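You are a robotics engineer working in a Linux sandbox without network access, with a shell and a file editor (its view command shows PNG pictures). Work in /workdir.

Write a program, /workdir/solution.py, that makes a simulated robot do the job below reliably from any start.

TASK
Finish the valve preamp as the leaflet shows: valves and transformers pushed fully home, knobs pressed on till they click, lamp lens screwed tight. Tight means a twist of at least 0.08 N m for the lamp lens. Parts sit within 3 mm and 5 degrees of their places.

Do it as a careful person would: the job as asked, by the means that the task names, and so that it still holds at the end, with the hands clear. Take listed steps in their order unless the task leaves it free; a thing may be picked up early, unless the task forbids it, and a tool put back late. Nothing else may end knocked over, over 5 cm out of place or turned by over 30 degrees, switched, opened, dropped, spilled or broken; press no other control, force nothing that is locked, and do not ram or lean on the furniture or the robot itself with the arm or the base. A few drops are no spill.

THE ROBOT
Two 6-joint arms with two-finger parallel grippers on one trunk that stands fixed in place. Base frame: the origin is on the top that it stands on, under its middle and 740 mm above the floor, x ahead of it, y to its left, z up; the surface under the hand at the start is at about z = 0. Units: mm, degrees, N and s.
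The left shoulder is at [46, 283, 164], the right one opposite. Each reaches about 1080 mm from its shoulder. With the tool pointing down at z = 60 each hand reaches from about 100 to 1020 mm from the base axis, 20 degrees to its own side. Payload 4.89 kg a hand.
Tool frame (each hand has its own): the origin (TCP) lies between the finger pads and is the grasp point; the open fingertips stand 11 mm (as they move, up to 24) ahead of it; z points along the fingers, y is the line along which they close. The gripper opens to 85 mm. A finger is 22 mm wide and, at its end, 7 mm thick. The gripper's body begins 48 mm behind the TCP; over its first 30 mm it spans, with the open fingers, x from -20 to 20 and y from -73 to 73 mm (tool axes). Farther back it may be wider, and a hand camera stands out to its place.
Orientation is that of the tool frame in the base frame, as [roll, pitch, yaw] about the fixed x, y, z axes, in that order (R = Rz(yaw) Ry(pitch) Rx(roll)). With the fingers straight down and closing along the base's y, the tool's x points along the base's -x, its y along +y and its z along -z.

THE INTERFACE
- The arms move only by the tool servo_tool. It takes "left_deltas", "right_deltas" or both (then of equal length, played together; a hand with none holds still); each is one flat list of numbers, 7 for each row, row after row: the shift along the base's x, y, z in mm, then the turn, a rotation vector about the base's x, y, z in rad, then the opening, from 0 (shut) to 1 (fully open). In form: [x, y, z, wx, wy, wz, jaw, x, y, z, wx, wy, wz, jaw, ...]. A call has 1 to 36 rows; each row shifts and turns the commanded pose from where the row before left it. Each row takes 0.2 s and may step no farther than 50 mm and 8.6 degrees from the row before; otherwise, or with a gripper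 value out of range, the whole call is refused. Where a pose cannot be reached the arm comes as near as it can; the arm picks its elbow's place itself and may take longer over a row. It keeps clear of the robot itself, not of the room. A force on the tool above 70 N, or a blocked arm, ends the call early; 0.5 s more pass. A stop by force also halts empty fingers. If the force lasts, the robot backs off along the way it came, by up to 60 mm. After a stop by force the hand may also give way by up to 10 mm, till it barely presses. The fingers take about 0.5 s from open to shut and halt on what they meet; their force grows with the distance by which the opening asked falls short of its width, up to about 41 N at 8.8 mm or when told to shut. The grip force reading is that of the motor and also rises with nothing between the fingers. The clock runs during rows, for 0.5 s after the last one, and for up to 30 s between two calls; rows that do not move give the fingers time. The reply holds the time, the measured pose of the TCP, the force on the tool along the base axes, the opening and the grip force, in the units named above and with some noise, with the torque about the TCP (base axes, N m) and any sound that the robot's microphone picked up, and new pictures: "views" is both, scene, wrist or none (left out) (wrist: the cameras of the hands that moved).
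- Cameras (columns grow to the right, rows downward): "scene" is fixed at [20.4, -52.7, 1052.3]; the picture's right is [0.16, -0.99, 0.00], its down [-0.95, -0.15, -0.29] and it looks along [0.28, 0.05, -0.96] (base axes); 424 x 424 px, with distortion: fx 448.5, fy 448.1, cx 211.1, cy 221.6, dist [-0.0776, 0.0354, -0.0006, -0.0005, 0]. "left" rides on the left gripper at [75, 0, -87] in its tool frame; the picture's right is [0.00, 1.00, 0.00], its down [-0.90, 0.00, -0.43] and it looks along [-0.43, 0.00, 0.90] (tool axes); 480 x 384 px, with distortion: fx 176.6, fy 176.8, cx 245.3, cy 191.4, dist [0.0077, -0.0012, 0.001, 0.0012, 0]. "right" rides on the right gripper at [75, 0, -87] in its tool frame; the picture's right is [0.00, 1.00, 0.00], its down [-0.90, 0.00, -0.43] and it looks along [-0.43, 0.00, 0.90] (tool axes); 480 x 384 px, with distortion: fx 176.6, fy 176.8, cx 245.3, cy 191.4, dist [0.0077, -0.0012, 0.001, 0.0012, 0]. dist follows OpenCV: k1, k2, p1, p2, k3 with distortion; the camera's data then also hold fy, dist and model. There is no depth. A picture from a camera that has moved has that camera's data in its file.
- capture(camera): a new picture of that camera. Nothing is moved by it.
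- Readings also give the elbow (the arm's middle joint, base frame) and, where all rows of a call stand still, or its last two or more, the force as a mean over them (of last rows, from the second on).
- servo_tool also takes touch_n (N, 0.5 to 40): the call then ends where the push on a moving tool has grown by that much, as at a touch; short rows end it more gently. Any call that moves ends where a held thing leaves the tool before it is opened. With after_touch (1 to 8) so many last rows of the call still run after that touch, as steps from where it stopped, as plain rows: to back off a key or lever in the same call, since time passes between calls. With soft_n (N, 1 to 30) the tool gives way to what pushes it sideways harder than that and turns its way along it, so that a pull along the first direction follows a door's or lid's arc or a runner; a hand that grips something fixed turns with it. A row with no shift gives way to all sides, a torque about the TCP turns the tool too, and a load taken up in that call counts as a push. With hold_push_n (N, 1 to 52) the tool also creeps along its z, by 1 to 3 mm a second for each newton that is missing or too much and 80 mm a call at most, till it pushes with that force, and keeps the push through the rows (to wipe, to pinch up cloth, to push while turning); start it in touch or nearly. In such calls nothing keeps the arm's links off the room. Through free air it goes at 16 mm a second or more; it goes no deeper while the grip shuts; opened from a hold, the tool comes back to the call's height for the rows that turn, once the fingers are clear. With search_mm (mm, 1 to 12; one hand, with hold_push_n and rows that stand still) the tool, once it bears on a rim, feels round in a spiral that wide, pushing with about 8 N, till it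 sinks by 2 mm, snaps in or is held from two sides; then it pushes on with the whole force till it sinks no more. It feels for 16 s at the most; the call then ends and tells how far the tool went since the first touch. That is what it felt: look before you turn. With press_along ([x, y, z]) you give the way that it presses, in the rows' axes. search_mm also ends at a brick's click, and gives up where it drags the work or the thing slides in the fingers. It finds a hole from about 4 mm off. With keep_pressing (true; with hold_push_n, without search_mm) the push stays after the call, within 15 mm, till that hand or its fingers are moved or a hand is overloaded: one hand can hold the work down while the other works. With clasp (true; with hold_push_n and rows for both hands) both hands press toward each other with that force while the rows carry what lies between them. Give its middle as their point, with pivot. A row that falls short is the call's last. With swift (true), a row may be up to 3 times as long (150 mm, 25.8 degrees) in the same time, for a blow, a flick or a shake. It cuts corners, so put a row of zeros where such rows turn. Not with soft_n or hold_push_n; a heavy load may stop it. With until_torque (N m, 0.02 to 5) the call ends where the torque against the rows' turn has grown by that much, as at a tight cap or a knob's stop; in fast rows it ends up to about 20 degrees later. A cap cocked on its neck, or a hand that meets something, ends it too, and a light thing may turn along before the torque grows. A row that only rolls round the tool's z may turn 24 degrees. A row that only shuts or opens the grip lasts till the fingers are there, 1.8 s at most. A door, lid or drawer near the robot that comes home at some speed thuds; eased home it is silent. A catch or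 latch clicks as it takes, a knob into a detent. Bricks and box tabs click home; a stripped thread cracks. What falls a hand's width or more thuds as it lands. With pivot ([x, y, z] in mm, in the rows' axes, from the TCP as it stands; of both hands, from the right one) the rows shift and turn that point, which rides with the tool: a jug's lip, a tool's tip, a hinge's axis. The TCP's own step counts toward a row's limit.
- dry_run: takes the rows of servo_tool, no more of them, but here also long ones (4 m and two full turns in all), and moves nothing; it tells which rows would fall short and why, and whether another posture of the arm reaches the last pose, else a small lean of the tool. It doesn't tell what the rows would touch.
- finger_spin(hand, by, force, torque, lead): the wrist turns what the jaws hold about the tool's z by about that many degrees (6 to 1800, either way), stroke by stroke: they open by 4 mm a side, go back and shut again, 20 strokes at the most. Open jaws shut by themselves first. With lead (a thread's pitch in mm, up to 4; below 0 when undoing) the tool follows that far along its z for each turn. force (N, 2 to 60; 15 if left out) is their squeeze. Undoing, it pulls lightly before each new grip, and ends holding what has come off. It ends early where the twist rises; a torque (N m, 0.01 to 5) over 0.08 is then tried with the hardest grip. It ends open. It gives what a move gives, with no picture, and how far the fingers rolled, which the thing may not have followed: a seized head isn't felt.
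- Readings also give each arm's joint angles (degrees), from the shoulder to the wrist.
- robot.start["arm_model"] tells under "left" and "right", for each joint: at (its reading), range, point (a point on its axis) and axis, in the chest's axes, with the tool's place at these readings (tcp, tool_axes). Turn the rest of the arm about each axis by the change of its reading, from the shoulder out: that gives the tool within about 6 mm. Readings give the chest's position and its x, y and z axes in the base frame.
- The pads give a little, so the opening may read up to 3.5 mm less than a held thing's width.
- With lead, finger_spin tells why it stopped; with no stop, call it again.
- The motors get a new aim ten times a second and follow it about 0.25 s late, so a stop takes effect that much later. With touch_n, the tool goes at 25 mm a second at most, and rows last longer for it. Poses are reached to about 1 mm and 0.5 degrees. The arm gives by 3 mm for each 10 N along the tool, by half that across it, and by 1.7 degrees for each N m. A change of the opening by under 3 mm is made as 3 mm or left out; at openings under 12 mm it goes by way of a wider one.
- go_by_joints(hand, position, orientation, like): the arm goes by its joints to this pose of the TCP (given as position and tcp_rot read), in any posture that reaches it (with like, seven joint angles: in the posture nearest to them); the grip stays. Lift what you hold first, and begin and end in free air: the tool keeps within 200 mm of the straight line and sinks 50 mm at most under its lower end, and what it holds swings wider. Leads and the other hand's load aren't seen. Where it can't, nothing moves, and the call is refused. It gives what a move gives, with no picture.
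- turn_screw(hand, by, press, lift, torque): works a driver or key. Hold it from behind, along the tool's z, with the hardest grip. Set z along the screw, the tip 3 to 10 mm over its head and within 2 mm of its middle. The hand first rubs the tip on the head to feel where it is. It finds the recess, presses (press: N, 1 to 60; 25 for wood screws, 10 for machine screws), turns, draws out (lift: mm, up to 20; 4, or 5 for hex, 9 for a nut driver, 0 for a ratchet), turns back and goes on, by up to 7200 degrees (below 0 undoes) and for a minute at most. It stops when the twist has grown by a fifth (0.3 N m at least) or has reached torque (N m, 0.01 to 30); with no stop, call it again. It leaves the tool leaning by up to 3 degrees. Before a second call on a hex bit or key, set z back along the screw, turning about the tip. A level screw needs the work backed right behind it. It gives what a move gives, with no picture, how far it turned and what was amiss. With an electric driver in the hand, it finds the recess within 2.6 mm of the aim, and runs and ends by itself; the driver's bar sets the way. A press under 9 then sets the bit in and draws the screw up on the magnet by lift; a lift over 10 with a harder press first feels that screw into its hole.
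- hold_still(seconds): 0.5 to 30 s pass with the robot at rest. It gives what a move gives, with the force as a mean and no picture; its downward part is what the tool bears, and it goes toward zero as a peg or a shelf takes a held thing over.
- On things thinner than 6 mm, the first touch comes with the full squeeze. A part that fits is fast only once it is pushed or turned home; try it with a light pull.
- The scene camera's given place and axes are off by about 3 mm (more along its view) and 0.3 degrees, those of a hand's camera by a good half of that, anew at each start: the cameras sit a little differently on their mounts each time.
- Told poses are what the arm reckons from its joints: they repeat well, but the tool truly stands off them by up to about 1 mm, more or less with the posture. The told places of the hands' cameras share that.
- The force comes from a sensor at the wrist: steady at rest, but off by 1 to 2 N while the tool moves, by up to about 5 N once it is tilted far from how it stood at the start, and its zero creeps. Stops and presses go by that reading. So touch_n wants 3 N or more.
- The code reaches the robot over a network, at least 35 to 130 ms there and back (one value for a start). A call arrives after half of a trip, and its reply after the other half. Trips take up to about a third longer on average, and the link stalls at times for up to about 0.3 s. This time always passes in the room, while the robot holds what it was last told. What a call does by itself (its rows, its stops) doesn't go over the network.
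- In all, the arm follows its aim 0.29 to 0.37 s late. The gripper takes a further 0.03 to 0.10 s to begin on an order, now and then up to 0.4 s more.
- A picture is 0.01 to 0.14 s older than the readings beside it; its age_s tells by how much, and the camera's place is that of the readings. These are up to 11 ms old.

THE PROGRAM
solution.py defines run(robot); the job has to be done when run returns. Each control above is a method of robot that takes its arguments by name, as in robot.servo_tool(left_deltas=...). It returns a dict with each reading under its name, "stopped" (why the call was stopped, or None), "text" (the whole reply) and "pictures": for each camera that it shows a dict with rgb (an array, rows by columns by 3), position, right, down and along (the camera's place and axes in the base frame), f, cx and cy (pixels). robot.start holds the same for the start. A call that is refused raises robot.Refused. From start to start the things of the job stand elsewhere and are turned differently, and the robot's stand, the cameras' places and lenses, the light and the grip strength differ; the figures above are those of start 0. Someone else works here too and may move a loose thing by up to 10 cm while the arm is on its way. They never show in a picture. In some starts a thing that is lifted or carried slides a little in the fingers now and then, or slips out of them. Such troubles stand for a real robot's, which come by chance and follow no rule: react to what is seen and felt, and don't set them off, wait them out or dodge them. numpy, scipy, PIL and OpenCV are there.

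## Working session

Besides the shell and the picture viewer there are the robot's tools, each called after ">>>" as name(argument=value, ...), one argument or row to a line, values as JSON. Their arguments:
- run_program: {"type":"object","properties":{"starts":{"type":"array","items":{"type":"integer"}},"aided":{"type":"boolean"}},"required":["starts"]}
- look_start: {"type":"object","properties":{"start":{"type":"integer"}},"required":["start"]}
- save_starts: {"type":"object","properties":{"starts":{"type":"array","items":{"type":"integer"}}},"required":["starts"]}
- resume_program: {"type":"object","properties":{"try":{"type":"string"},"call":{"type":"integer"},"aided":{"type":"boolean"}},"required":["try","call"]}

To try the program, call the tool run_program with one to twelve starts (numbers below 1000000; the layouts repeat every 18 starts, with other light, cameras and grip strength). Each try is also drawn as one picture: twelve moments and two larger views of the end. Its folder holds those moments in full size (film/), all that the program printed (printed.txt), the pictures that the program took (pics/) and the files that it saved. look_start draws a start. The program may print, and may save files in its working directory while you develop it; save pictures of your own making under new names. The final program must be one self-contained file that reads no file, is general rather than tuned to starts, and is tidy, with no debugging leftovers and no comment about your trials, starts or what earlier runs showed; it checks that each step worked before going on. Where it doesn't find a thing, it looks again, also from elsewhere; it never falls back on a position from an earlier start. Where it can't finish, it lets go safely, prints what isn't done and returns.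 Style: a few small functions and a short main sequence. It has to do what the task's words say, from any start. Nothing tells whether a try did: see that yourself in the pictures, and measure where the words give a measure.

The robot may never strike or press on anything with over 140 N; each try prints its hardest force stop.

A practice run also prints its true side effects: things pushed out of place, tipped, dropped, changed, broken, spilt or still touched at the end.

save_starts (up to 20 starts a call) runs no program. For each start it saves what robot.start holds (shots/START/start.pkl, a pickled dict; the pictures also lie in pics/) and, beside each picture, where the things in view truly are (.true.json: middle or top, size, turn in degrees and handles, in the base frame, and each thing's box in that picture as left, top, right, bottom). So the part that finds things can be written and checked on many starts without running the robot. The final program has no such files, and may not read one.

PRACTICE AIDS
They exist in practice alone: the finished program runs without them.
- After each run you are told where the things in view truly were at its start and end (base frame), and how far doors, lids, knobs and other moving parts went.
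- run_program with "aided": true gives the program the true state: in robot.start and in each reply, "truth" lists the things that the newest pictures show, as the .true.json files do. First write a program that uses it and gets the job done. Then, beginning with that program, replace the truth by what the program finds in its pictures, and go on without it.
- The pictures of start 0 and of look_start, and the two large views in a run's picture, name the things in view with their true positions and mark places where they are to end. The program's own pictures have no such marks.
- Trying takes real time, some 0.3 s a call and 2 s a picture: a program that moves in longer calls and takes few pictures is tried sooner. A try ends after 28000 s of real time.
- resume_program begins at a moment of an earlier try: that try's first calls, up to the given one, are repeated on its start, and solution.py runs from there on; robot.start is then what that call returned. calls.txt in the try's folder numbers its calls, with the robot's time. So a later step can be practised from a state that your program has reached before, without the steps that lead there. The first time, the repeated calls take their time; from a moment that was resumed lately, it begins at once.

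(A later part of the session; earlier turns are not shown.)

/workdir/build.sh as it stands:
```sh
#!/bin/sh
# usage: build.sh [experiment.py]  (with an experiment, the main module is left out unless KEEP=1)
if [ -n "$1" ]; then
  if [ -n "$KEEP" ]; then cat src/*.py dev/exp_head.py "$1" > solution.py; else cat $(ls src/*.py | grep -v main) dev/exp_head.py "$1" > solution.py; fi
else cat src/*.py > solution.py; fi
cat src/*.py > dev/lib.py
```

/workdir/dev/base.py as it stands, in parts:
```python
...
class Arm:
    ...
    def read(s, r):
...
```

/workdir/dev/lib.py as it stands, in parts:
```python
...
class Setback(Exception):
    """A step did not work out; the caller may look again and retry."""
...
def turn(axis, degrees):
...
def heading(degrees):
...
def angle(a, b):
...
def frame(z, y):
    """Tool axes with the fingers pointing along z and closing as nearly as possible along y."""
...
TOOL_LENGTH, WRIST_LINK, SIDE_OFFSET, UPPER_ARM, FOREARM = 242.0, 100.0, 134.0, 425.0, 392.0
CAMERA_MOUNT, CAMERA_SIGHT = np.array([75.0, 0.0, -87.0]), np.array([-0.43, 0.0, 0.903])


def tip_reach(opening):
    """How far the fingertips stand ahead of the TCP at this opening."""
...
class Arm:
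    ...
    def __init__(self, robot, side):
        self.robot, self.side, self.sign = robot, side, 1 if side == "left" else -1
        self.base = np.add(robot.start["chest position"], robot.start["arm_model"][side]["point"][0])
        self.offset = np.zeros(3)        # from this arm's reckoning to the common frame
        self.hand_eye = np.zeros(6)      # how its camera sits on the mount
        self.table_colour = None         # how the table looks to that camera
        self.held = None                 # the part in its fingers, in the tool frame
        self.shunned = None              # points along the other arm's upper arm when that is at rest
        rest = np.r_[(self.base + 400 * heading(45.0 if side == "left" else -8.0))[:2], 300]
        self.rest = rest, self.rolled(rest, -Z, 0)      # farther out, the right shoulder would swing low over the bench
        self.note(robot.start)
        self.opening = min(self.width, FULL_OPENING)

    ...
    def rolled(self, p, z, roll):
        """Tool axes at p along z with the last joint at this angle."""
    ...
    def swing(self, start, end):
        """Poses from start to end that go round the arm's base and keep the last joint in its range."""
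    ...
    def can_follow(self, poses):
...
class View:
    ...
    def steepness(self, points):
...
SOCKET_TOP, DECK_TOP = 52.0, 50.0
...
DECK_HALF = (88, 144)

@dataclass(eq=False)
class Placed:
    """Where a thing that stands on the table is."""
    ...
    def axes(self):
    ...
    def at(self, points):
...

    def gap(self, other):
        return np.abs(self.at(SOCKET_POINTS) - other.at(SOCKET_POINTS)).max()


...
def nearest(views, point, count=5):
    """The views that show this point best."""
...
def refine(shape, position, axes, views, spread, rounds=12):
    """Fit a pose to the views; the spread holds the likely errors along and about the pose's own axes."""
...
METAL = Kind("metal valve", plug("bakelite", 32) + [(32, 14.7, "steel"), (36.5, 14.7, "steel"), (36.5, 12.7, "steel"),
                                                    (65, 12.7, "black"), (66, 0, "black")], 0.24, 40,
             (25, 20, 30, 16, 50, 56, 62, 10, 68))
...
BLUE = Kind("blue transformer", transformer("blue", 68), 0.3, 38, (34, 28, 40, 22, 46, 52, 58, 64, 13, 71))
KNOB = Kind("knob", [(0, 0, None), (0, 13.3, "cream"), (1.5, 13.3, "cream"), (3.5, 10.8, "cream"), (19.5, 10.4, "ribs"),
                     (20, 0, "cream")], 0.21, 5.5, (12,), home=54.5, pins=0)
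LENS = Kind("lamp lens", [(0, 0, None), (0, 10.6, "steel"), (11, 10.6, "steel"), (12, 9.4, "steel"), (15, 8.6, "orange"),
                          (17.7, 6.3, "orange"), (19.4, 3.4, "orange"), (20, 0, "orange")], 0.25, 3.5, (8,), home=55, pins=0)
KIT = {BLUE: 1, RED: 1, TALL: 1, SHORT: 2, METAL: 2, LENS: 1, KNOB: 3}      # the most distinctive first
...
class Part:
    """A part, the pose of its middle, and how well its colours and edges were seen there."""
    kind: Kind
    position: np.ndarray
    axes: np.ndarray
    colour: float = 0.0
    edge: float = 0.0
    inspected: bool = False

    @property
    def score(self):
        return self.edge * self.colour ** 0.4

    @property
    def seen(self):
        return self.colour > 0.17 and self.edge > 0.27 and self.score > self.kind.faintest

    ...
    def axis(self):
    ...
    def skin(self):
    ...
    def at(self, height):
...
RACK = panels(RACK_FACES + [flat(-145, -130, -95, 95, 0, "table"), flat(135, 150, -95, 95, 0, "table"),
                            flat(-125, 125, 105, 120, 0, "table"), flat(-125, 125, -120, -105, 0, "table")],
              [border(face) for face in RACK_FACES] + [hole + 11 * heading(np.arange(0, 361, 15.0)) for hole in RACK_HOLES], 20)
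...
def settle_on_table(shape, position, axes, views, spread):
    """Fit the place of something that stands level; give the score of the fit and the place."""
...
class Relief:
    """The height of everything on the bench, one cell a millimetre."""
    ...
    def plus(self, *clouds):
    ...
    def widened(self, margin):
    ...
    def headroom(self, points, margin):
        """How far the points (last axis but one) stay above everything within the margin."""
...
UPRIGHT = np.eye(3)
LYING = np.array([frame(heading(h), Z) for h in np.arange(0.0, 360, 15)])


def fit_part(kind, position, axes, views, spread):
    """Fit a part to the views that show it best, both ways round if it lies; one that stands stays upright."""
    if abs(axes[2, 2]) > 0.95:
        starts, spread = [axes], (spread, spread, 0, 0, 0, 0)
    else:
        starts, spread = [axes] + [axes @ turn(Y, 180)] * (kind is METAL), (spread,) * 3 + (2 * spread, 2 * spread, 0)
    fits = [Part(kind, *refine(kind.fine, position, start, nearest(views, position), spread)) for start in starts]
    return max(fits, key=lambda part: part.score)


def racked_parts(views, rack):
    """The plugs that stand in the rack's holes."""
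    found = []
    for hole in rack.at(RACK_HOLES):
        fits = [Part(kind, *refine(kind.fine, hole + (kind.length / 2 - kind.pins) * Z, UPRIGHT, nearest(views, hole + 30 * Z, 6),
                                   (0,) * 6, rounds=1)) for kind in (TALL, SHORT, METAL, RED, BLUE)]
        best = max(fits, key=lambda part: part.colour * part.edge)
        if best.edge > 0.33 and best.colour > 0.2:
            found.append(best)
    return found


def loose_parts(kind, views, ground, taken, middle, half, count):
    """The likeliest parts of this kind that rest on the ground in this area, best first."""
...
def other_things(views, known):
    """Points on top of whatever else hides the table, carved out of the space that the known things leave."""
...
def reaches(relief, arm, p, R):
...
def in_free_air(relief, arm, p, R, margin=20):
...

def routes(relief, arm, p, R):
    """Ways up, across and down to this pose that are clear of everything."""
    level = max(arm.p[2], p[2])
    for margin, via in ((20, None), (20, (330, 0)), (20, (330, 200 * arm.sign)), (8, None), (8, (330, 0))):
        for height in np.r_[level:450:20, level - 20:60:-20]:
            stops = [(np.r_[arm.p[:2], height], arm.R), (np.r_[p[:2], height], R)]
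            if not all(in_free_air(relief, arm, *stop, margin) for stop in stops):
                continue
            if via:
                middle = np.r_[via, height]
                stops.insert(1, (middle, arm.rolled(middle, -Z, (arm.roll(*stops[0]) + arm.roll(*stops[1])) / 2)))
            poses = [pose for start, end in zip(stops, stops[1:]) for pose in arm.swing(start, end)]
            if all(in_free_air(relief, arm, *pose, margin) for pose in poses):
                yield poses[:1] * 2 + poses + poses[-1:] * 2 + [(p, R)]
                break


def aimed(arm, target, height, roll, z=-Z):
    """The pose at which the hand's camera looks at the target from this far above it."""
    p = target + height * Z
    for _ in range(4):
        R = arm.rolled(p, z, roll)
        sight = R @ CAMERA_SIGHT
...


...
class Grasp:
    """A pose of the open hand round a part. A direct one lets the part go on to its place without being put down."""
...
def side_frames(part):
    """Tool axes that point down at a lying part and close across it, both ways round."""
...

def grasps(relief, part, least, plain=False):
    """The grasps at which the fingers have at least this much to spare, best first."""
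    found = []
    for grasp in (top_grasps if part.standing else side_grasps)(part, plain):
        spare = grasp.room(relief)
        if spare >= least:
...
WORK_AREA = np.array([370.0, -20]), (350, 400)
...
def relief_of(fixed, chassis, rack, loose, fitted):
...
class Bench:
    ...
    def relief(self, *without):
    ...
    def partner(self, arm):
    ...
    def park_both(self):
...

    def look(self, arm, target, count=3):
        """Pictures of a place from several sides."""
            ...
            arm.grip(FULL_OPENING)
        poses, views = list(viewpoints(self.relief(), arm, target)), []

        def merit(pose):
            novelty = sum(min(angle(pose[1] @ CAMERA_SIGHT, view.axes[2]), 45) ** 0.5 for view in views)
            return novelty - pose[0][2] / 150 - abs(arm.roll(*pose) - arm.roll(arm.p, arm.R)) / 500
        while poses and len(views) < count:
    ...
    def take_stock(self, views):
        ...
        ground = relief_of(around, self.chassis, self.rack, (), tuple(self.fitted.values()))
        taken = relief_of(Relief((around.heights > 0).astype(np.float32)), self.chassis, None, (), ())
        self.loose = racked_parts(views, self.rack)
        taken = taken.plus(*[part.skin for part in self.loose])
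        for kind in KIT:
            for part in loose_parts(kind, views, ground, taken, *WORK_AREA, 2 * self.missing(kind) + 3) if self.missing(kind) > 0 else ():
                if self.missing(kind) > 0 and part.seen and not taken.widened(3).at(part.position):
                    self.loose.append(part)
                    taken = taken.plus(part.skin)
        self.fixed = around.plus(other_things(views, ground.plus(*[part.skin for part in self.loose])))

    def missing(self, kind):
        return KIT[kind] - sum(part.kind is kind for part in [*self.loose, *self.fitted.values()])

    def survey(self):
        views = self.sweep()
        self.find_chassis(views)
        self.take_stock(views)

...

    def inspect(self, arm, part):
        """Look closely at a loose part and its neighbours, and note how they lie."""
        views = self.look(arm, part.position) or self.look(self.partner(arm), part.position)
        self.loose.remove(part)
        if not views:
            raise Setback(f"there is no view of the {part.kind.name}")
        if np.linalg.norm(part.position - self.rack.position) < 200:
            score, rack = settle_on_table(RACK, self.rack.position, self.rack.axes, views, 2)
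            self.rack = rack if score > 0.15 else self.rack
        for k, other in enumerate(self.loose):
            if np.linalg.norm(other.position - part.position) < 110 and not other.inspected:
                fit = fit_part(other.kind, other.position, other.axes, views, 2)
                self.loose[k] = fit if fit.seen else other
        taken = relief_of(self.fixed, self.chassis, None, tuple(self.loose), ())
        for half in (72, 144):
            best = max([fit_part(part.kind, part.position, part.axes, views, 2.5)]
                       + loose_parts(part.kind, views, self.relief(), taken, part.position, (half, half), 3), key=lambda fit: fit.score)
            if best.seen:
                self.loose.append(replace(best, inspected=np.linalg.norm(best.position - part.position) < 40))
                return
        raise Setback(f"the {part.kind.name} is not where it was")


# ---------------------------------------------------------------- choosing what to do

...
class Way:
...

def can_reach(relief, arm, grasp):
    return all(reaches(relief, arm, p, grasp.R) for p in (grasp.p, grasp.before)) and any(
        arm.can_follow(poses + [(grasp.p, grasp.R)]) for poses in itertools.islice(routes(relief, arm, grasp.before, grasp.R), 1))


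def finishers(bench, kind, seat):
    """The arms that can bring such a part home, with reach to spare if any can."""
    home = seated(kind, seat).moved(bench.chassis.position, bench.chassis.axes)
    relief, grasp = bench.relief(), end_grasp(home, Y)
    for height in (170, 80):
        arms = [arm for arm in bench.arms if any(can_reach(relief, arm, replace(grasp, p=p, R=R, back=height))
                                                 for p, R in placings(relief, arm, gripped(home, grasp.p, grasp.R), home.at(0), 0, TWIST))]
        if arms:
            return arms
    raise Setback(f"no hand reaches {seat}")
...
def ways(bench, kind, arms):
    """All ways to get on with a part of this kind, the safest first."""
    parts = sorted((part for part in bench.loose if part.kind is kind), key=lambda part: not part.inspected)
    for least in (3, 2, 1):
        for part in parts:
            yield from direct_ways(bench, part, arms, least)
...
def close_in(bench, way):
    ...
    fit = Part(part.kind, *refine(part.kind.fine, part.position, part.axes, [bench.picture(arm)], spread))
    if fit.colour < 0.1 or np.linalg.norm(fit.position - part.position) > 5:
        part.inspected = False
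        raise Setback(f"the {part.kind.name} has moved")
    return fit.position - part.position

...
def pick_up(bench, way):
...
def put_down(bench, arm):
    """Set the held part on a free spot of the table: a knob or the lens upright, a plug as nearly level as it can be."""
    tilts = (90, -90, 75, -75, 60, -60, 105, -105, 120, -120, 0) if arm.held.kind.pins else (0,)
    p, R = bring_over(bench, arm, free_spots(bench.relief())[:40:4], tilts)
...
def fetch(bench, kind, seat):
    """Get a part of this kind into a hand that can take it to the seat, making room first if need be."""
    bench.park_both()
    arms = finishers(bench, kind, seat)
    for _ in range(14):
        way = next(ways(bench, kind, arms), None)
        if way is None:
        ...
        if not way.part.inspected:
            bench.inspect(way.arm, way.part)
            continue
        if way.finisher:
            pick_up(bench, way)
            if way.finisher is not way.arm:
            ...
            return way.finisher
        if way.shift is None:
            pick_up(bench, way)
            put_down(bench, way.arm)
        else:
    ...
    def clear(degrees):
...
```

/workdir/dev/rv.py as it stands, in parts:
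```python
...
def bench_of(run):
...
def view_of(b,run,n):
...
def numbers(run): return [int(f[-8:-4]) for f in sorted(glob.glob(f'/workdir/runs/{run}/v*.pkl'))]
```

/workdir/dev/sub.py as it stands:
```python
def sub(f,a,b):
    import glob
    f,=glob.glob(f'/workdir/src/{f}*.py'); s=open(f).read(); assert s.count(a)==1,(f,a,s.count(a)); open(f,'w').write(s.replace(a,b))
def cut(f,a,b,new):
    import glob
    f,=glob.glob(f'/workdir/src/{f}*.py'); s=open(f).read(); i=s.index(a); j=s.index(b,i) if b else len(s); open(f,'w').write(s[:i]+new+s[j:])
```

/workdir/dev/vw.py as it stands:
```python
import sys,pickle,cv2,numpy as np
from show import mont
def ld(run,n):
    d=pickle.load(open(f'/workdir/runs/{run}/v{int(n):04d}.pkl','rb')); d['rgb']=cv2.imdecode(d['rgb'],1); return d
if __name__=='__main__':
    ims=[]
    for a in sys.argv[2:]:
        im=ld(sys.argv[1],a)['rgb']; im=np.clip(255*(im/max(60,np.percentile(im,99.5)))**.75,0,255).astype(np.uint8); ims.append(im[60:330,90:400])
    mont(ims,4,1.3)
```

View /workdir/pics/v.png

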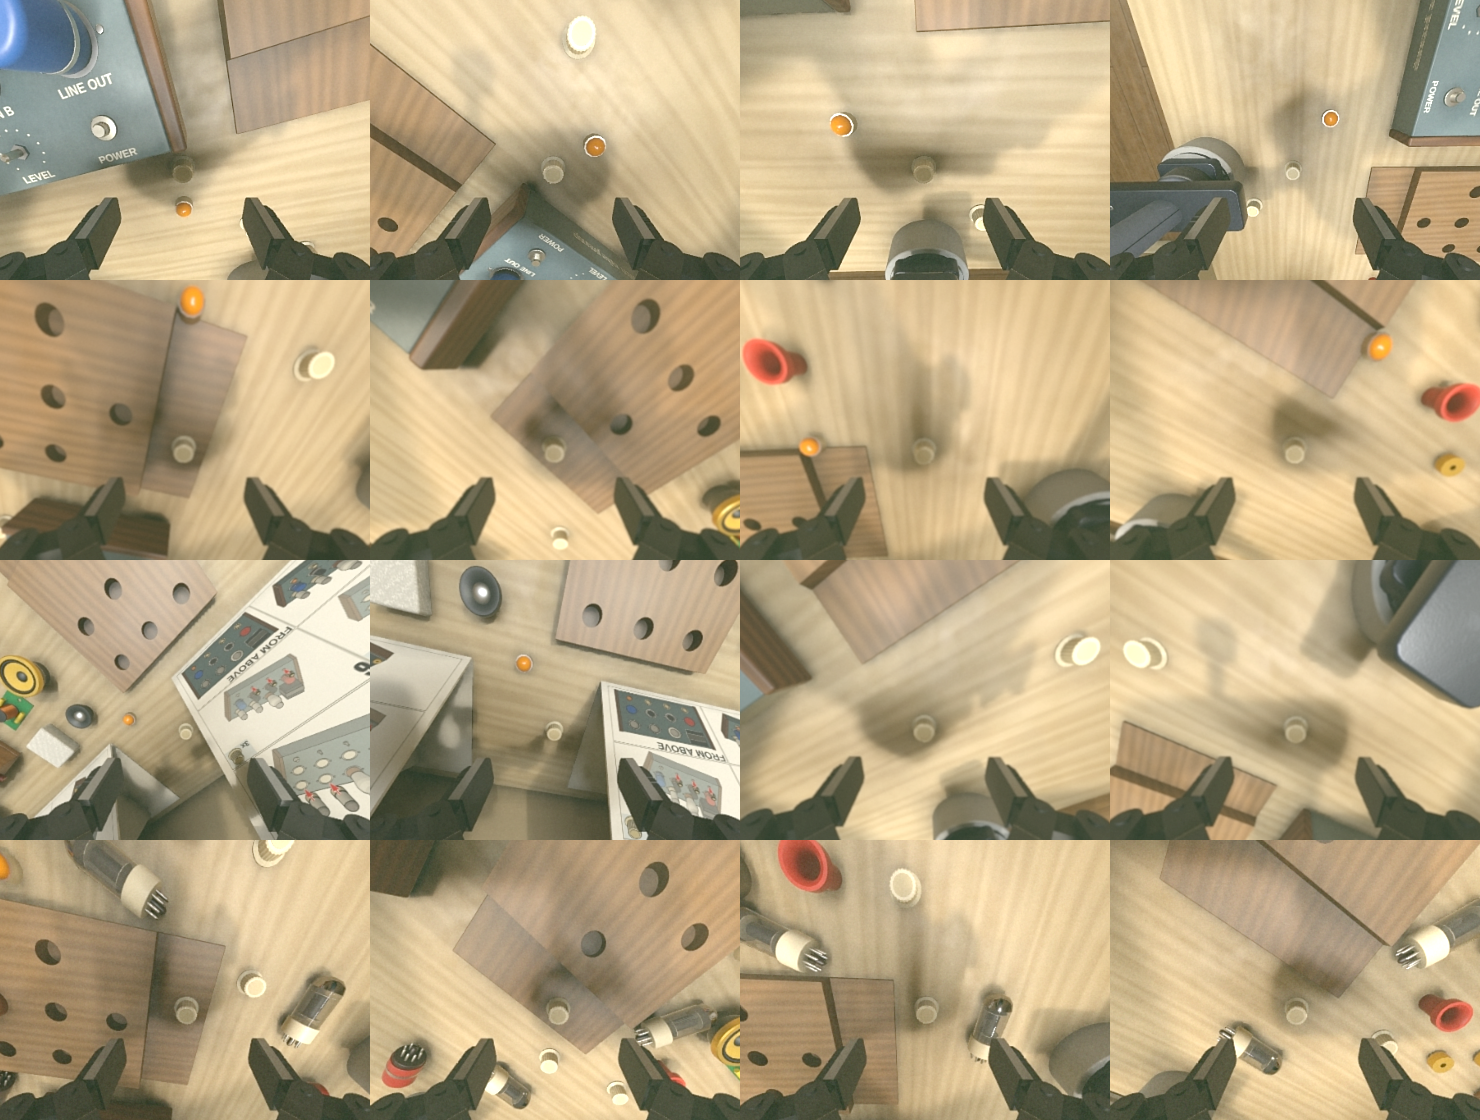

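```bash
cd /workdir/dev; cp -r ../src /tmp/src_029; python - <<'E'
from sub import *
# routes
cut('60','def routes(','def aimed(','''def route(relief, arm, p, R, via, height, margin):
    """The way up or down to this height, across and on to a pose, or None if it isn't clear."""
    stops = [(np.r_[arm.p[:2], height], arm.R), (np.r_[p[:2], height], R)]
    if all(in_free_air(relief, arm, *stop, margin) for stop in stops):
        if via:
            middle = np.r_[via, height]
            stops.insert(1, (middle, arm.rolled(middle, -Z, (arm.roll(*stops[0]) + arm.roll(*stops[1])) / 2)))
        poses = [pose for start, end in zip(stops, stops[1:]) for pose in arm.swing(start, end)]
        if all(in_free_air(relief, arm, *pose, margin) for pose in poses):
            return poses[:1] * 2 + poses + poses[-1:] * 2 + [(p, R)]


def routes(relief, arm, p, R):
    """Ways to this pose: high ones, and low ones, on which the arms come less close to each other."""
    low, high = sorted((arm.p[2], p[2]))
    for margin, via in ((20, None), (20, (330, 0)), (20, (330, 200 * arm.sign)), (8, None), (8, (330, 0))):
        for heights in (np.arange(high, 450, 20), np.arange(min(low, 200), high - 10, 20)):
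            yield from itertools.islice(filter(None, (route(relief, arm, p, R, via, height, margin) for height in heights)), 1)


''')
cut('60','def aimed(','@dataclass\nclass Grasp','''def aimed(arm, target, height, roll, z=-Z, sight=CAMERA_SIGHT):
    """The pose at which the hand's camera, from this far above, has the target on this line of sight."""
    p = target + height * Z
    for _ in range(4):
        R = arm.rolled(p, z, roll)
        p = target + R @ sight * height / (R[2] @ sight) - R @ CAMERA_MOUNT
    return p, R


def viewpoints(relief, arm, target, sights):
    """Poses all round from which the hand's camera sees the target from close by."""
    for roll, sight in itertools.product(range(-150, 151, 30), sights):
        for height in (170, 200, 240, 290):
            p, R = aimed(arm, target, height, roll, sight=sight)
            if in_free_air(relief, arm, p, R) and relief.headroom(np.linspace(target, p + R @ CAMERA_MOUNT, 40)[12:], 1) > 0:
                yield p, R
                break


''')
sub('10','''np.array([-0.43, 0.0, 0.903])
''','''np.array([-0.43, 0.0, 0.903])
SIDELONG = np.array([(-0.12, 0.42, 0.9), (-0.12, -0.42, 0.9)])      # lines of sight past the hand's own shadow
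''')
sub('70','def look(self, arm, target, count=3):','def look(self, arm, target, count=3, sights=(CAMERA_SIGHT,)):')
sub('70','viewpoints(self.relief(), arm, target))','viewpoints(self.relief(), arm, target, sights))')
sub('70','''            novelty = sum(min(angle(pose[1] @ CAMERA_SIGHT, view.axes[2]), 45) ** 0.5 for view in views)
''','''            sight = target - pose[0] - pose[1] @ CAMERA_MOUNT
            novelty = sum(min(angle(sight, target - view.origin), 45) ** 0.5 for view in views)
''')
# toppled parts
sub('60','''def grasps(relief, part, least, plain=False):
    """The grasps at which the fingers have at least this much to spare, best first."""
    found = []
    for grasp in (top_grasps if part.standing else side_grasps)(part, plain):
''','''def slanted_grasps(part, plain):
    """Grasps from which a toppled knob or lens can be set down a quarter turn nearer to upright."""
    kind = part.kind
    width = kind.width(0 if part.standing else kind.hold, kind.length)
    frames = [frame(-Z, heading(yaw)) for yaw in range(0, 360, 30)] if part.standing else side_frames(part)
    for square, pitch, (slack, depth) in itertools.product(frames, (-30, 60, -38, 52, -1, 1), ((14, 8), (14, 6), (7, 6))):
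        R, up, slant = square @ turn(Y, pitch), -np.sign(pitch) * square[:, 0], np.radians(abs(pitch))
        tips = part.position + (depth - 11 * np.sin(slant)) * square[:, 2] + (kind.hold - 11.5 + 11 * np.cos(slant)) * up
        if up @ part.axis > -0.5:
            cost = abs(pitch) / 30 + 8 * (abs(pitch) < 30) + (slack < 10) + (depth < 8)
            yield Grasp(tips - tip_reach(width) * R[:, 2], R, width + slack, width, 45, cost)


def grasps(relief, part, least, plain=False):
    """The grasps at which the fingers have at least this much to spare, best first."""
    found = []
    for grasp in (top_grasps if part.axis[2] > 0.75 else side_grasps if part.kind.pins else slanted_grasps)(part, plain):
''')
sub('40','[(0, 0, None), (0, 13.3, "cream"), (1.5','[(0, 0, None), (0, 3, "bakelite"), (0, 13.3, "cream"), (1.5')
sub('50','''LYING = np.array([frame(heading(h), Z) for h in np.arange(0.0, 360, 15)])
''','''LYING = np.array([frame(heading(h), Z) for h in np.arange(0.0, 360, 15)])
ANY_WAY_UP = np.array([UPRIGHT, turn(X, 180), *LYING[::3]])
''')
cut('50','def fit_part(','def racked_parts','''def fit_part(kind, position, axes, views, spread):
    """Fit a part to the views that show it best, in each attitude that it could be mistaken for."""
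    def fit(start):
        errors = (spread, spread, 0, 0, 0, 0) if abs(start[2, 2]) > 0.95 else (spread,) * 3 + (40 * spread / kind.length ** 0.7,) * 2 + (0,)
        return Part(kind, *refine(kind.fine, position, start, nearest(views, position), errors))
    starts = ANY_WAY_UP if kind.toppled else [axes, axes @ turn(Y, 180)] if kind is METAL and axes[2, 2] < 0.95 else [axes]
    return max(map(fit, starts), key=lambda part: part.score)


''')
E
grep -n "fit_part" ../src/*
```

```text
../src/50_bench.py:109:def fit_part(kind, position, axes, views, spread):
../src/50_bench.py:141:    fits = [fit_part(kind, position, axes, views, 4) for position, axes in search(kind.rough, *poses, views, count, 25)]
../src/70_world.py:193:                fit = fit_part(other.kind, other.position, other.axes, views, 2)
../src/70_world.py:197:            best = max([fit_part(part.kind, part.position, part.axes, views, 2.5)]
```

```bash
cd /workdir/dev; python - <<'E'
from sub import *
sub('50','''ANY_WAY_UP = np.array([UPRIGHT, turn(X, 180), *LYING[::3]])
''','')
cut('50','def fit_part(','def racked_parts','''def fit_part(kind, position, axes, views, spread):
    """Fit a part to the views that show it best; one that stands stays upright."""
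    if abs(axes[2, 2]) > 0.95:
        starts, spread = [axes], (spread, spread, 0, 0, 0, 0)
    else:
        swing = spread * (2 if kind.pins else 5)
        starts, spread = [axes] + [axes @ turn(Y, 180)] * (kind is METAL), (spread, spread, spread, swing, swing, 0)
    fits = [Part(kind, *refine(kind.fine, position, start, nearest(views, position), spread)) for start in starts]
    return max(fits, key=lambda part: part.score)


def any_way_up(part, views, ground):
    """A knob or the lens in the attitude that fits best, since it may have toppled."""
    if part.kind.pins:
        return part
    position = np.r_[part.position[:2], ground.at(part.position) + part.kind.length / 2]
    fits = [fit_part(part.kind, position, axes, views, 2.5) for axes in (UPRIGHT, turn(X, 180), *LYING[::3])]
    return max(fits, key=lambda fit: fit.score)


''')
cut('70','''        taken = relief_of(Relief((around.heights > 0)''','    def missing(','''        self.loose = racked_parts(views, self.rack)
        for dropped, kind in itertools.product((False, True), KIT):      # only a dropped part is toppled or on the chassis
            if self.missing(kind) > 0:
                taken = self.taken(around, dropped)
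                parts = loose_parts(kind, views, ground, taken, *WORK_AREA, 2 * self.missing(kind) + 3)
                for part in sorted((any_way_up(part, views, ground) if dropped else part for part in parts), key=lambda part: -part.score):
                    if self.missing(kind) > 0 and part.seen and not self.taken(around, dropped).widened(3).at(part.position):
                        self.loose.append(part)
        self.fixed = around.plus(other_things(views, ground.plus(*[part.skin for part in self.loose])))

    def taken(self, fixed, but_deck):
        """Where no further part can lie."""
        built = relief_of(fixed, self.chassis, None, (), tuple(self.fitted.values())).heights
        return Relief(np.float32((fixed.heights > 0) | (built > 60 * but_deck))).plus(*[part.skin for part in self.loose])

''')
cut('70','    def inspect(',None,'''    def inspect(self, arm, part):
        """Look closely at a loose part and its neighbours, and note how they lie."""
        views = self.look(arm, part.position, 3, SIDELONG) or self.look(self.partner(arm), part.position, 3, SIDELONG)
        self.loose.remove(part)
        if not views:
            raise Setback(f"there is no view of the {part.kind.name}")
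        if np.linalg.norm(part.position - self.rack.position) < 200:
            score, rack = settle_on_table(RACK, self.rack.position, self.rack.axes, views, 2)
            self.rack = rack if score > 0.15 else self.rack
        for k, other in enumerate(self.loose):
            if np.linalg.norm(other.position - part.position) < 110 and not other.inspected:
                fit = fit_part(other.kind, other.position, other.axes, views, 2)
                self.loose[k] = fit if fit.seen else other
        ground, taken = self.relief(), self.taken(self.fixed, part.position[2] > DECK_TOP + 8 and not part.standing)
        fits = [fit_part(part.kind, part.position, part.axes, views, 2.5)]
        for half in (16, 72, 144):
            fits += [fit for fit in loose_parts(part.kind, views, ground, taken, part.position, (half, half), 3) if not taken.at(fit.position)]
            best = any_way_up(max(fits, key=lambda fit: fit.score), views, ground)
            if best.seen:
                moved = np.linalg.norm(best.position - part.position)
                self.loose.append(replace(best, inspected=moved < 40, doubted=part.doubted and moved < 4))
                return
        raise Setback(f"the {part.kind.name} is not where it was")
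''')
sub('40','''    inspected: bool = False
''','''    inspected: bool = False      # it has been looked at from close by
    doubted: bool = False        # a last look before grasping it did not show it clearly
''')
sub('80','''    if fit.colour < 0.1 or np.linalg.norm(fit.position - part.position) > 5:
        part.inspected = False
        raise Setback(f"the {part.kind.name} has moved")
''','''    if not part.doubted and (fit.colour < 0.1 or np.linalg.norm(fit.position - part.position) > 5):
        part.inspected, part.doubted = False, True
        raise Setback(f"the {part.kind.name} seems to have moved")
''')
sub('80','''            bench.inspect(way.arm, way.part)
            continue
        if way.finisher:
''','''            bench.inspect(way.arm, way.part)
        elif way.finisher:
''')
sub('80','''        if way.shift is None:
            pick_up(bench, way)
            put_down''','''        elif way.shift is None:
            pick_up(bench, way)
            put_down''')
sub('80','''    bench.park_both()
    arms = finishers(bench, kind, seat)
    for _ in range(14):
''','''    bench.park_both()
    arms = finishers(bench, kind, seat)
    for _ in range(16):
''')
sub('80','if arm.held.kind.pins else (0,)','if arm.held.kind.pins else (0, 90, -90, 180)')
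sub('80','a knob or the lens upright, a plug as nearly level as it can be.','a knob or the lens as nearly upright, a plug as nearly level as can be.')
cut('75','def can_reach(','def finishers','''def can_reach(relief, arm, grasp):
    """Whether the arm gets from its rest to this grasp. Poses at which the robot is in its own way are remembered."""
    key = tuple(np.r_[grasp.p / 25, 4 * grasp.R.ravel()].round())
    if key in arm.barred or not all(reaches(relief, arm, p, grasp.R) for p in (grasp.p, grasp.before)):
        return False
    for poses in itertools.islice(routes(relief, arm, grasp.before, grasp.R), 2):
        if arm.can_follow(poses + [(grasp.p, grasp.R)]):
            arm.barred.discard(key)
            return True
        arm.barred.add(key)
    return False


''')
sub('10','''        rest = np.r_''','''        self.barred = set()              # poses at which the robot was found to be in its own way
        rest = np.r_''')
sub('75','''    parts = sorted((part for part in bench.loose if part.kind is kind), key=lambda part: not part.inspected)
''','''    parts = sorted((part for part in bench.loose if part.kind is kind), key=lambda part: not part.inspected)
    parts = [part for part in parts if bench.chassis.covers(part.position)] or parts
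''')
sub('30','''    def gap(self''','''    def covers(self, point):
        return (np.abs((point - self.position) @ self.axes)[:2] < DECK_HALF).all()

    def gap(self''')
sub('70','part.position[2] > DECK_TOP + 8 and not part.standing','self.chassis.covers(part.position)')
sub('90','tries=6','tries=10')
E
cd ..; ./build.sh; cat dev/t_plan.py; cat dev/off.py | head -40
```

```text
from off import *
import gzip, lib
class Rb: start=pickle.load(open('/workdir/shots/0/start.pkl','rb'))
KINDS={k.name:k for k in KIT}
Arm.can_follow=lambda s,poses: True
def follow(s,poses,step=0): s.p,s.R=poses[-1]
Arm.follow=follow; Arm.settle=lambda s,p,R:None
def load(n):
    S=pickle.load(gzip.open(f'/workdir/data/state{n}.pkl.gz','rb')); b=Bench(Rb())
    h=S['fixed'].astype(np.float32); h[:330,800:1000]=0; b.fixed=Relief(h).plus(ROBOT_TOPS)
    b.chassis=Placed(*S['chassis']); b.rack=Placed(*S['rack']); b.loose=[Part(KINDS[k],p,a,c,e) for k,p,a,c,e in S['loose']]
    return b
def tell(w,b):
    g=w.grasp; rel=b.relief(w.part)
    return f"{w.part.kind.name[:3]}@{w.part.position[0]:.0f},{w.part.position[1]:.0f} {w.arm.side[0]} room{g.room(rel)} lean{angle(g.R[:,2],-Z):.0f}"+(f" slide{w.shift[:2].round()}" if w.shift is not None else '')
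if __name__=='__main__':
  for n in map(int,sys.argv[1:]):
    b=load(n); out=[]; t=time.time(); worst=0
    for kind,seat in LEAFLET:
        for k in range(8):
            for a in b.arms: a.held=None; a.width=85; b.park(a)
            t1=time.time(); fin=finishers(b,kind,seat); w=next(ways(b,kind,fin),None); worst=max(worst,time.time()-t1)
            if w is None: out.append(f'NO WAY {kind.name} {[a.side for a in fin]}'); b.loose.remove(next(p for p in b.loose if p.kind is kind)); break
            s=tell(w,b); b.loose.remove(w.part); a=w.arm; a.p,a.R=w.grasp.p+40*Z,w.grasp.R; a.width=w.grasp.width
            if w.shift is not None: out.append(s); b.loose.append(w.part.moved(.9*w.shift)); continue
            a.held=gripped(w.part,w.grasp.p,w.grasp.R); wo=way_out(b.relief(),w.part,w.grasp)
            if w.finisher is None:
                p,R=bring_over(b,a,free_spots(b.relief())[:40:4],(90,-90) if w.part.kind.pins else (0,))
                b.loose.append(a.held.moved(p,R)); out.append(s+f' carry{p[:2].round()}'+(f' out{wo[:2].round()}' if wo.any() else '')); continue
            f=w.finisher
            if f is not a:
                g=next((g for pose,g in meetings(b.relief(),a,f,a.held) if can_reach(b.relief(),f,g) and b.go(a,*pose)),None)
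                if g is None: out.append('NO MEETING'); break
                f.held=gripped(a.held.moved(a.p,a.R),g.p,g.R); f.p,f.R,f.width=g.p,g.R,g.width; a.held=None; a.p=a.p-80*a.R[:,2]
            try:
                p,R=bring_over(b,f,[b.chassis.at(seated(kind,seat).at(0))],twist=TWIST); r=min(room(b.relief(),p,turn(Z,d)@R,f.width+10) for d in (-25,0,25))
                if r<5: out.append(f'{seat} room{r}')
                if kind in (TALL,RED):
                    q,S=bring_over(b,f,free_spots(b.relief())[:40:4],(90,-90,75,-75,60,-60)); out.append(f'lay{angle(S[:,2],-Z):.0f}')
                if kind is LENS: out.append(f'turn{free_turn(b.relief(),f,p,R,f.width+11)}')
            except Setback as e: out.append(str(e))
            if w.grasp.cost>3.5 or wo.any(): out.append(s+(f' out{wo[:2].round()}' if wo.any() else ''))
            if f.side=='left': out.append('L:'+seat)
            break
        else: out.append('LOOP')
        b.fitted[seat]=seated(kind,seat)
    print(n,f'{time.time()-t:.0f}s/{worst:.0f}',' | '.join(out),flush=True)
import sys,pickle,time; sys.path.insert(0,'/workdir/dev')
from lib import *
from show import mont
np.set_printoptions(precision=2,suppress=True,linewidth=160)
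SETS=[0,1,3,4,6,7,8,9,10,12,13,15,16,17]
class FakeArm:
    def __init__(s,side): s.side=side; s.offset=np.zeros(3); s.hand_eye=np.zeros(6)
def mkview(arms,p):
    a=arms[p['side']]; a.p=p['p']+a.offset; a.R=p['R']; a.width=p['width']; v=View(a,p); v.rgb=p['rgb']; v.part=p.get('part'); return v
def loadset(n,kinds=('survey','cal','close'),cal=True,colours=True):
    D=pickle.load(open(f'/workdir/data/set{n}.pkl','rb')); arms={s:FakeArm(s) for s in ('left','right')}
    if cal:
        C=pickle.load(open(f'/workdir/data/cal{n}.pkl','rb')); D['chassis']=Placed(*C['chassis'])
        for s in arms: arms[s].hand_eye,arms[s].offset,arms[s].table_colour=C[s]
    for k in kinds:
        D[k]=[mkview(arms,p) for p in D[k]]
        if cal and colours:
            for v in D[k]: v.sort_colours()
    D['arms']=arms
    return D
```

```bash
cd /workdir/dev; python - <<'E'
from sub import *
sub('50','''    fits = [fit_part(part.kind, position, axes, views, 2.5) for axes in (UPRIGHT, turn(X, 180), *LYING[::3])]
    return max(fits, key''','''    fits = [fit_part(part.kind, position, axes, views, 2.5) for axes in (UPRIGHT, turn(X, 180), *LYING[::3])]
    return max([part] + fits, key''')
E
(cd ..; ./build.sh); cat > t_up.py <<'E'
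from rv import *
for run in sys.argv[1:]:
    b=bench_of(run); al=numbers(run); b.loose=[]
    ns=[int(l.split()[0]) for l in open(f'../runs/{run}/log.txt') if 'inspect' in l and ('knob' in l or 'lamp' in l)][:9]
    for n in ns:
        k=al.index(n); V=[view_of(b,run,m) for m in al[k-2:k+1]]; out=[]
        for t in V[-1].truth:
            if t['name'].split()[-1] in('knob','lens') and t['centre'][2]<20 and len(nearest(V,np.array(t['centre'],float)))>1 and min(v.steepness(np.array(t['centre'],float)) for v in V)>.6:
                kind=KNOB if 'knob' in t['name'] else LENS; c=np.array(t['centre'],float); p=np.r_[c[:2],b.relief().at(c)+10]
                t0=time.time(); F=[fit_part(kind,p,ax,V,2.5) for ax in (UPRIGHT,turn(X,180),*LYING[::3])]; ly=max(F[2:],key=lambda f:f.score)
                out.append(f"{kind.name[:4]} t{t['tilt']} up {F[0].score:.2f} dn {F[1].score:.2f} ly {ly.score:.2f}"+(f" {ly.axis.round(2)} {(ly.position-c).round(1)}" if ly.score>F[0].score else ''))
        print(run[-1],n,' | '.join(out),f'{time.time()-t0:.1f}s',flush=True)
E
OMP_NUM_THREADS=1 python t_up.py 029_start4 029_start1 > /tmp/a.txt & OMP_NUM_THREADS=1 python t_up.py 029_start0 029_start3 > /tmp/b.txt; wait; cat /tmp/a.txt /tmp/b.txt
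```

```text
4 731 knob t12 up 0.33 dn 0.21 ly 0.28 | knob t0 up 0.28 dn 0.19 ly 0.24 2.5s
4 837 knob t12 up 0.33 dn 0.22 ly 0.26 | knob t0 up 0.26 dn 0.18 ly 0.22 2.5s
4 847 knob t0 up 0.23 dn 0.18 ly 0.21 2.4s
4 911 knob t12 up 0.24 dn 0.20 ly 0.29 [-0.01  0.46  0.89] [-0.4 -1.2  0.5] | knob t0 up 0.35 dn 0.23 ly 0.25 2.6s
4 1059 knob t12 up 0.26 dn 0.22 ly 0.27 [ 0.58 -0.74  0.34] [ 1.9 -1.2 -2.1] | knob t0 up 0.35 dn 0.22 ly 0.24 2.6s
4 1322 knob t98 up 0.29 dn 0.22 ly 0.29 | knob t0 up 0.29 dn 0.21 ly 0.23 2.7s
4 1364 knob t98 up 0.22 dn 0.19 ly 0.25 [-0.16  0.35  0.92] [ 0.8 -0.1 -3.1] | knob t0 up 0.38 dn 0.26 ly 0.26 2.5s
4 1374 knob t98 up 0.23 dn 0.20 ly 0.25 [-0.03  0.26  0.97] [ 2.5 -0.3 -2.9] | knob t0 up 0.36 dn 0.25 ly 0.24 2.4s
4 1384 knob t98 up 0.18 dn 0.16 ly 0.22 [-0.71 -0.38 -0.59] [-4.7 -1.9 -4.7] | knob t0 up 0.26 dn 0.18 ly 0.23 2.4s
1 829 knob t0 up 0.32 dn 0.24 ly 0.27 | knob t0 up 0.35 dn 0.26 ly 0.27 | lamp t15 up 0.38 dn 0.17 ly 0.37 1.2s
1 883 knob t0 up 0.24 dn 0.19 ly 0.21 | lamp t15 up 0.36 dn 0.18 ly 0.41 [-0.54 -0.39  0.75] [2.1 1.1 0.7] 1.3s
1 948 knob t0 up 0.27 dn 0.21 ly 0.24 2.6s
1 1000 lamp t15 up 0.40 dn 0.20 ly 0.42 [ 0.18 -0.31  0.93] [ 1.5  0.4 -0.8] 1.8s
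1 1034 lamp t0 up 0.40 dn 0.20 ly 0.41 [-0.19 -0.01  0.98] [1.  0.2 0.2] 1.8s
0 728 knob t0 up 0.37 dn 0.27 ly 0.25 | knob t0 up 0.27 dn 0.21 ly 0.26 | lamp t0 up 0.44 dn 0.20 ly 0.45 [-0.01 -0.34  0.94] [-0.9 -0.5 -2.1] 1.8s
0 796 knob t0 up 0.23 dn 0.19 ly 0.23 | knob t0 up 0.27 dn 0.23 ly 0.25 | lamp t0 up 0.44 dn 0.21 ly 0.46 [ 0.14 -0.42  0.9 ] [-1.6 -0.8 -1.1] 1.2s
0 811 knob t0 up 0.38 dn 0.31 ly 0.26 | knob t0 up 0.32 dn 0.24 ly 0.25 2.6s
0 824 knob t0 up 0.21 dn 0.15 ly 0.21 | knob t0 up 0.31 dn 0.22 ly 0.26 | lamp t0 up 0.46 dn 0.22 ly 0.46 [0.06 0.03 1.  ] [-1.7 -1.2  0.4] 1.3s
0 835 knob t0 up 0.39 dn 0.27 ly 0.25 | lamp t0 up 0.42 dn 0.18 ly 0.43 [ 0.1  -0.32  0.94] [-1.1 -0.6 -0.1] 1.9s
0 952 knob t0 up 0.22 dn 0.18 ly 0.22 | knob t0 up 0.26 dn 0.22 ly 0.24 | lamp t0 up 0.44 dn 0.21 ly 0.47 [ 0.14 -0.4   0.91] [-2.1 -0.1 -2.1] 1.3s
0 964 knob t0 up 0.39 dn 0.31 ly 0.27 | knob t0 up 0.32 dn 0.25 ly 0.25 2.4s
0 976 knob t0 up 0.23 dn 0.19 ly 0.23 [0.1  0.99 0.11] [-1.5  0.9 -1.8] | knob t0 up 0.26 dn 0.23 ly 0.24 | lamp t0 up 0.44 dn 0.22 ly 0.44 [ 0.09 -0.44  0.89] [-1.8 -0.9 -1. ] 1.2s
0 988 knob t0 up 0.41 dn 0.31 ly 0.26 | lamp t0 up 0.42 dn 0.20 ly 0.43 [-0.1  -0.35  0.93] [-0.6 -0.8  0.3] 1.9s
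3 839 knob t0 up 0.32 dn 0.22 ly 0.26 | lamp t0 up 0.45 dn 0.24 ly 0.47 [0.03 0.45 0.89] [ 0.2  0.3 -0.3] 1.8s
3 1136 knob t0 up 0.38 dn 0.28 ly 0.28 | knob t0 up 0.26 dn 0.17 ly 0.22 2.6s
3 1332 knob t0 up 0.29 dn 0.19 ly 0.23 | knob t0 up 0.28 dn 0.17 ly 0.22 2.5s
3 1496 knob t0 up 0.23 dn 0.18 ly 0.20 2.5s
3 1564 knob t0 up 0.33 dn 0.21 ly 0.24 2.5s
3 1598 knob t0 up 0.23 dn 0.17 ly 0.21 2.5s
3 1653 lamp t0 up 0.40 dn 0.21 ly 0.42 [-0.46 -0.1   0.88] [ 1.1  0.8 -1.5] 1.8s
```

```bash
cd /workdir/dev; python - <<'E'
from sub import *
cut('50','def fit_part(','def racked_parts','''def fit_part(kind, position, axes, views, spread):
    """Fit a part to the views that show it best. Only a lying plug may tilt; a metal valve is tried both ways round."""
    if abs(axes[2, 2]) > 0.95:
        starts, spread = [axes], (spread, spread, 0, 0, 0, 0)
    elif kind.pins:
        starts, spread = [axes] + [axes @ turn(Y, 180)] * (kind is METAL), (spread,) * 3 + (2 * spread, 2 * spread, 0)
    else:
        starts, spread = [axes], (spread, 0, spread, 0, 5 * spread, 0)
    fits = [Part(kind, *refine(kind.fine, position, start, nearest(views, position), spread)) for start in starts]
    return max(fits, key=lambda part: part.score)


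def any_way_up(part, views, ground):
    """A knob or the lens in the attitude that fits best, since it may have toppled."""
    kind = part.kind
    attitudes = () if kind.pins else (UPRIGHT, turn(X, 180), *(LYING[::3] @ turn(X, 8 * (kind is KNOB))))
    fits = [fit_part(kind, np.r_[part.position[:2], ground.at(part.position) - (kind.skin @ axes[2]).min()], axes, views, 2.5)
            for axes in attitudes]
    return max([part] + fits, key=lambda fit: fit.score)


''')
s=open('t_up.py').read()
s=s.replace("F=[fit_part(kind,p,ax,V,2.5) for ax in (UPRIGHT,turn(X,180),*LYING[::3])]","F=[fit_part(kind,np.r_[c[:2],b.relief().at(c)-(kind.skin@ax[2]).min()],ax,V,2.5) for ax in (UPRIGHT,turn(X,180),*(LYING[::3]@turn(X,8*(kind is KNOB))))]").replace("][:9]","][:7]+[1384,1426,1474,1513]*(run=='029_start4')")
s=s.replace("ly {ly.score:.2f}\"","ly {ly.score:.2f} (c{F[0].colour:.2f}/{ly.colour:.2f} e{F[0].edge:.2f}/{ly.edge:.2f})\"")
open('t_up.py','w').write(s)
E
(cd ..; ./build.sh); OMP_NUM_THREADS=1 python t_up.py 029_start4 029_start1 > /tmp/a.txt & OMP_NUM_THREADS=1 python t_up.py 029_start0  > /tmp/b.txt; wait; cat /tmp/a.txt /tmp/b.txt
```

```text
4 731 knob t12 up 0.33 dn 0.21 ly 0.24 (c0.56/0.39 e0.42/0.34) | knob t0 up 0.28 dn 0.19 ly 0.22 (c0.50/0.44 e0.36/0.30) 2.5s
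4 837 knob t12 up 0.33 dn 0.22 ly 0.23 (c0.57/0.35 e0.41/0.35) | knob t0 up 0.26 dn 0.18 ly 0.18 (c0.55/0.44 e0.34/0.25) 2.4s
4 847 knob t0 up 0.23 dn 0.18 ly 0.18 (c0.46/0.40 e0.32/0.25) 2.4s
4 911 knob t12 up 0.24 dn 0.20 ly 0.21 (c0.33/0.29 e0.38/0.35) | knob t0 up 0.35 dn 0.23 ly 0.20 (c0.58/0.31 e0.43/0.31) 2.4s
4 1059 knob t12 up 0.26 dn 0.22 ly 0.25 (c0.39/0.32 e0.38/0.40) | knob t0 up 0.35 dn 0.22 ly 0.21 (c0.54/0.35 e0.45/0.32) 2.3s
4 1322 knob t98 up 0.29 dn 0.22 ly 0.24 (c0.55/0.27 e0.37/0.41) | knob t0 up 0.29 dn 0.21 ly 0.21 (c0.61/0.41 e0.36/0.29) 2.4s
4 1364 knob t98 up 0.22 dn 0.19 ly 0.25 (c0.42/0.28 e0.31/0.41) [ 0.53  0.84 -0.12] [ 0.3  1.1 -0.2] | knob t0 up 0.38 dn 0.26 ly 0.22 (c0.73/0.39 e0.43/0.32) 2.5s
4 1384 knob t98 up 0.18 dn 0.16 ly 0.19 (c0.28/0.12 e0.31/0.44) [ 0.53  0.84 -0.12] [-0.6 -0.2  0. ] | knob t0 up 0.26 dn 0.18 ly 0.23 (c0.45/0.45 e0.35/0.32) 2.6s
4 1426 knob t98 up 0.22 dn 0.19 ly 0.25 (c0.41/0.28 e0.32/0.41) [ 0.55  0.83 -0.12] [ 0.5  1.  -0.2] | knob t0 up 0.37 dn 0.26 ly 0.21 (c0.72/0.39 e0.42/0.31) 2.4s
4 1474 knob t98 up 0.20 dn 0.14 ly 0.19 (c0.31/0.15 e0.31/0.40) | knob t0 up 0.24 dn 0.19 ly 0.18 (c0.49/0.41 e0.31/0.26) 2.4s
4 1513 knob t98 up 0.20 dn 0.19 ly 0.22 (c0.45/0.26 e0.27/0.38) [ 0.53  0.84 -0.14] [-0.3  0.8 -0.1] | knob t0 up 0.41 dn 0.30 ly 0.22 (c0.72/0.39 e0.46/0.32) 2.4s
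1 829 knob t0 up 0.32 dn 0.24 ly 0.23 (c0.68/0.47 e0.37/0.31) | knob t0 up 0.35 dn 0.26 ly 0.23 (c0.71/0.40 e0.41/0.33) | lamp t15 up 0.38 dn 0.17 ly 0.29 (c0.30/0.22 e0.61/0.53) 1.2s
1 883 knob t0 up 0.24 dn 0.19 ly 0.18 (c0.55/0.44 e0.30/0.25) | lamp t15 up 0.36 dn 0.18 ly 0.32 (c0.30/0.31 e0.58/0.52) 1.2s
1 948 knob t0 up 0.27 dn 0.21 ly 0.21 (c0.66/0.49 e0.31/0.27) 2.5s
1 1000 lamp t15 up 0.40 dn 0.20 ly 0.26 (c0.43/0.24 e0.56/0.45) 1.7s
1 1034 lamp t0 up 0.40 dn 0.20 ly 0.26 (c0.38/0.20 e0.59/0.50) 1.7s
0 728 knob t0 up 0.37 dn 0.27 ly 0.23 (c0.66/0.33 e0.44/0.36) | knob t0 up 0.27 dn 0.21 ly 0.23 (c0.49/0.47 e0.37/0.31) | lamp t0 up 0.44 dn 0.20 ly 0.27 (c0.41/0.26 e0.63/0.46) 1.8s
0 796 knob t0 up 0.23 dn 0.19 ly 0.19 (c0.41/0.38 e0.34/0.28) | knob t0 up 0.27 dn 0.23 ly 0.24 (c0.55/0.30 e0.34/0.38) | lamp t0 up 0.44 dn 0.21 ly 0.27 (c0.41/0.22 e0.63/0.49) 1.2s
0 811 knob t0 up 0.38 dn 0.31 ly 0.26 (c0.71/0.38 e0.44/0.38) | knob t0 up 0.32 dn 0.24 ly 0.23 (c0.59/0.36 e0.39/0.35) 2.3s
0 824 knob t0 up 0.21 dn 0.15 ly 0.17 (c0.31/0.34 e0.34/0.27) | knob t0 up 0.31 dn 0.22 ly 0.22 (c0.58/0.28 e0.39/0.37) | lamp t0 up 0.46 dn 0.22 ly 0.31 (c0.44/0.28 e0.64/0.52) 1.1s
0 835 knob t0 up 0.39 dn 0.27 ly 0.25 (c0.71/0.38 e0.45/0.36) | lamp t0 up 0.42 dn 0.18 ly 0.25 (c0.41/0.22 e0.60/0.46) 1.6s
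0 952 knob t0 up 0.22 dn 0.18 ly 0.18 (c0.40/0.37 e0.32/0.27) | knob t0 up 0.26 dn 0.22 ly 0.24 (c0.54/0.37 e0.34/0.35) | lamp t0 up 0.44 dn 0.21 ly 0.27 (c0.41/0.22 e0.63/0.49) 1.1s
0 964 knob t0 up 0.39 dn 0.31 ly 0.26 (c0.72/0.38 e0.45/0.38) | knob t0 up 0.32 dn 0.25 ly 0.24 (c0.58/0.37 e0.39/0.35) 2.5s
```

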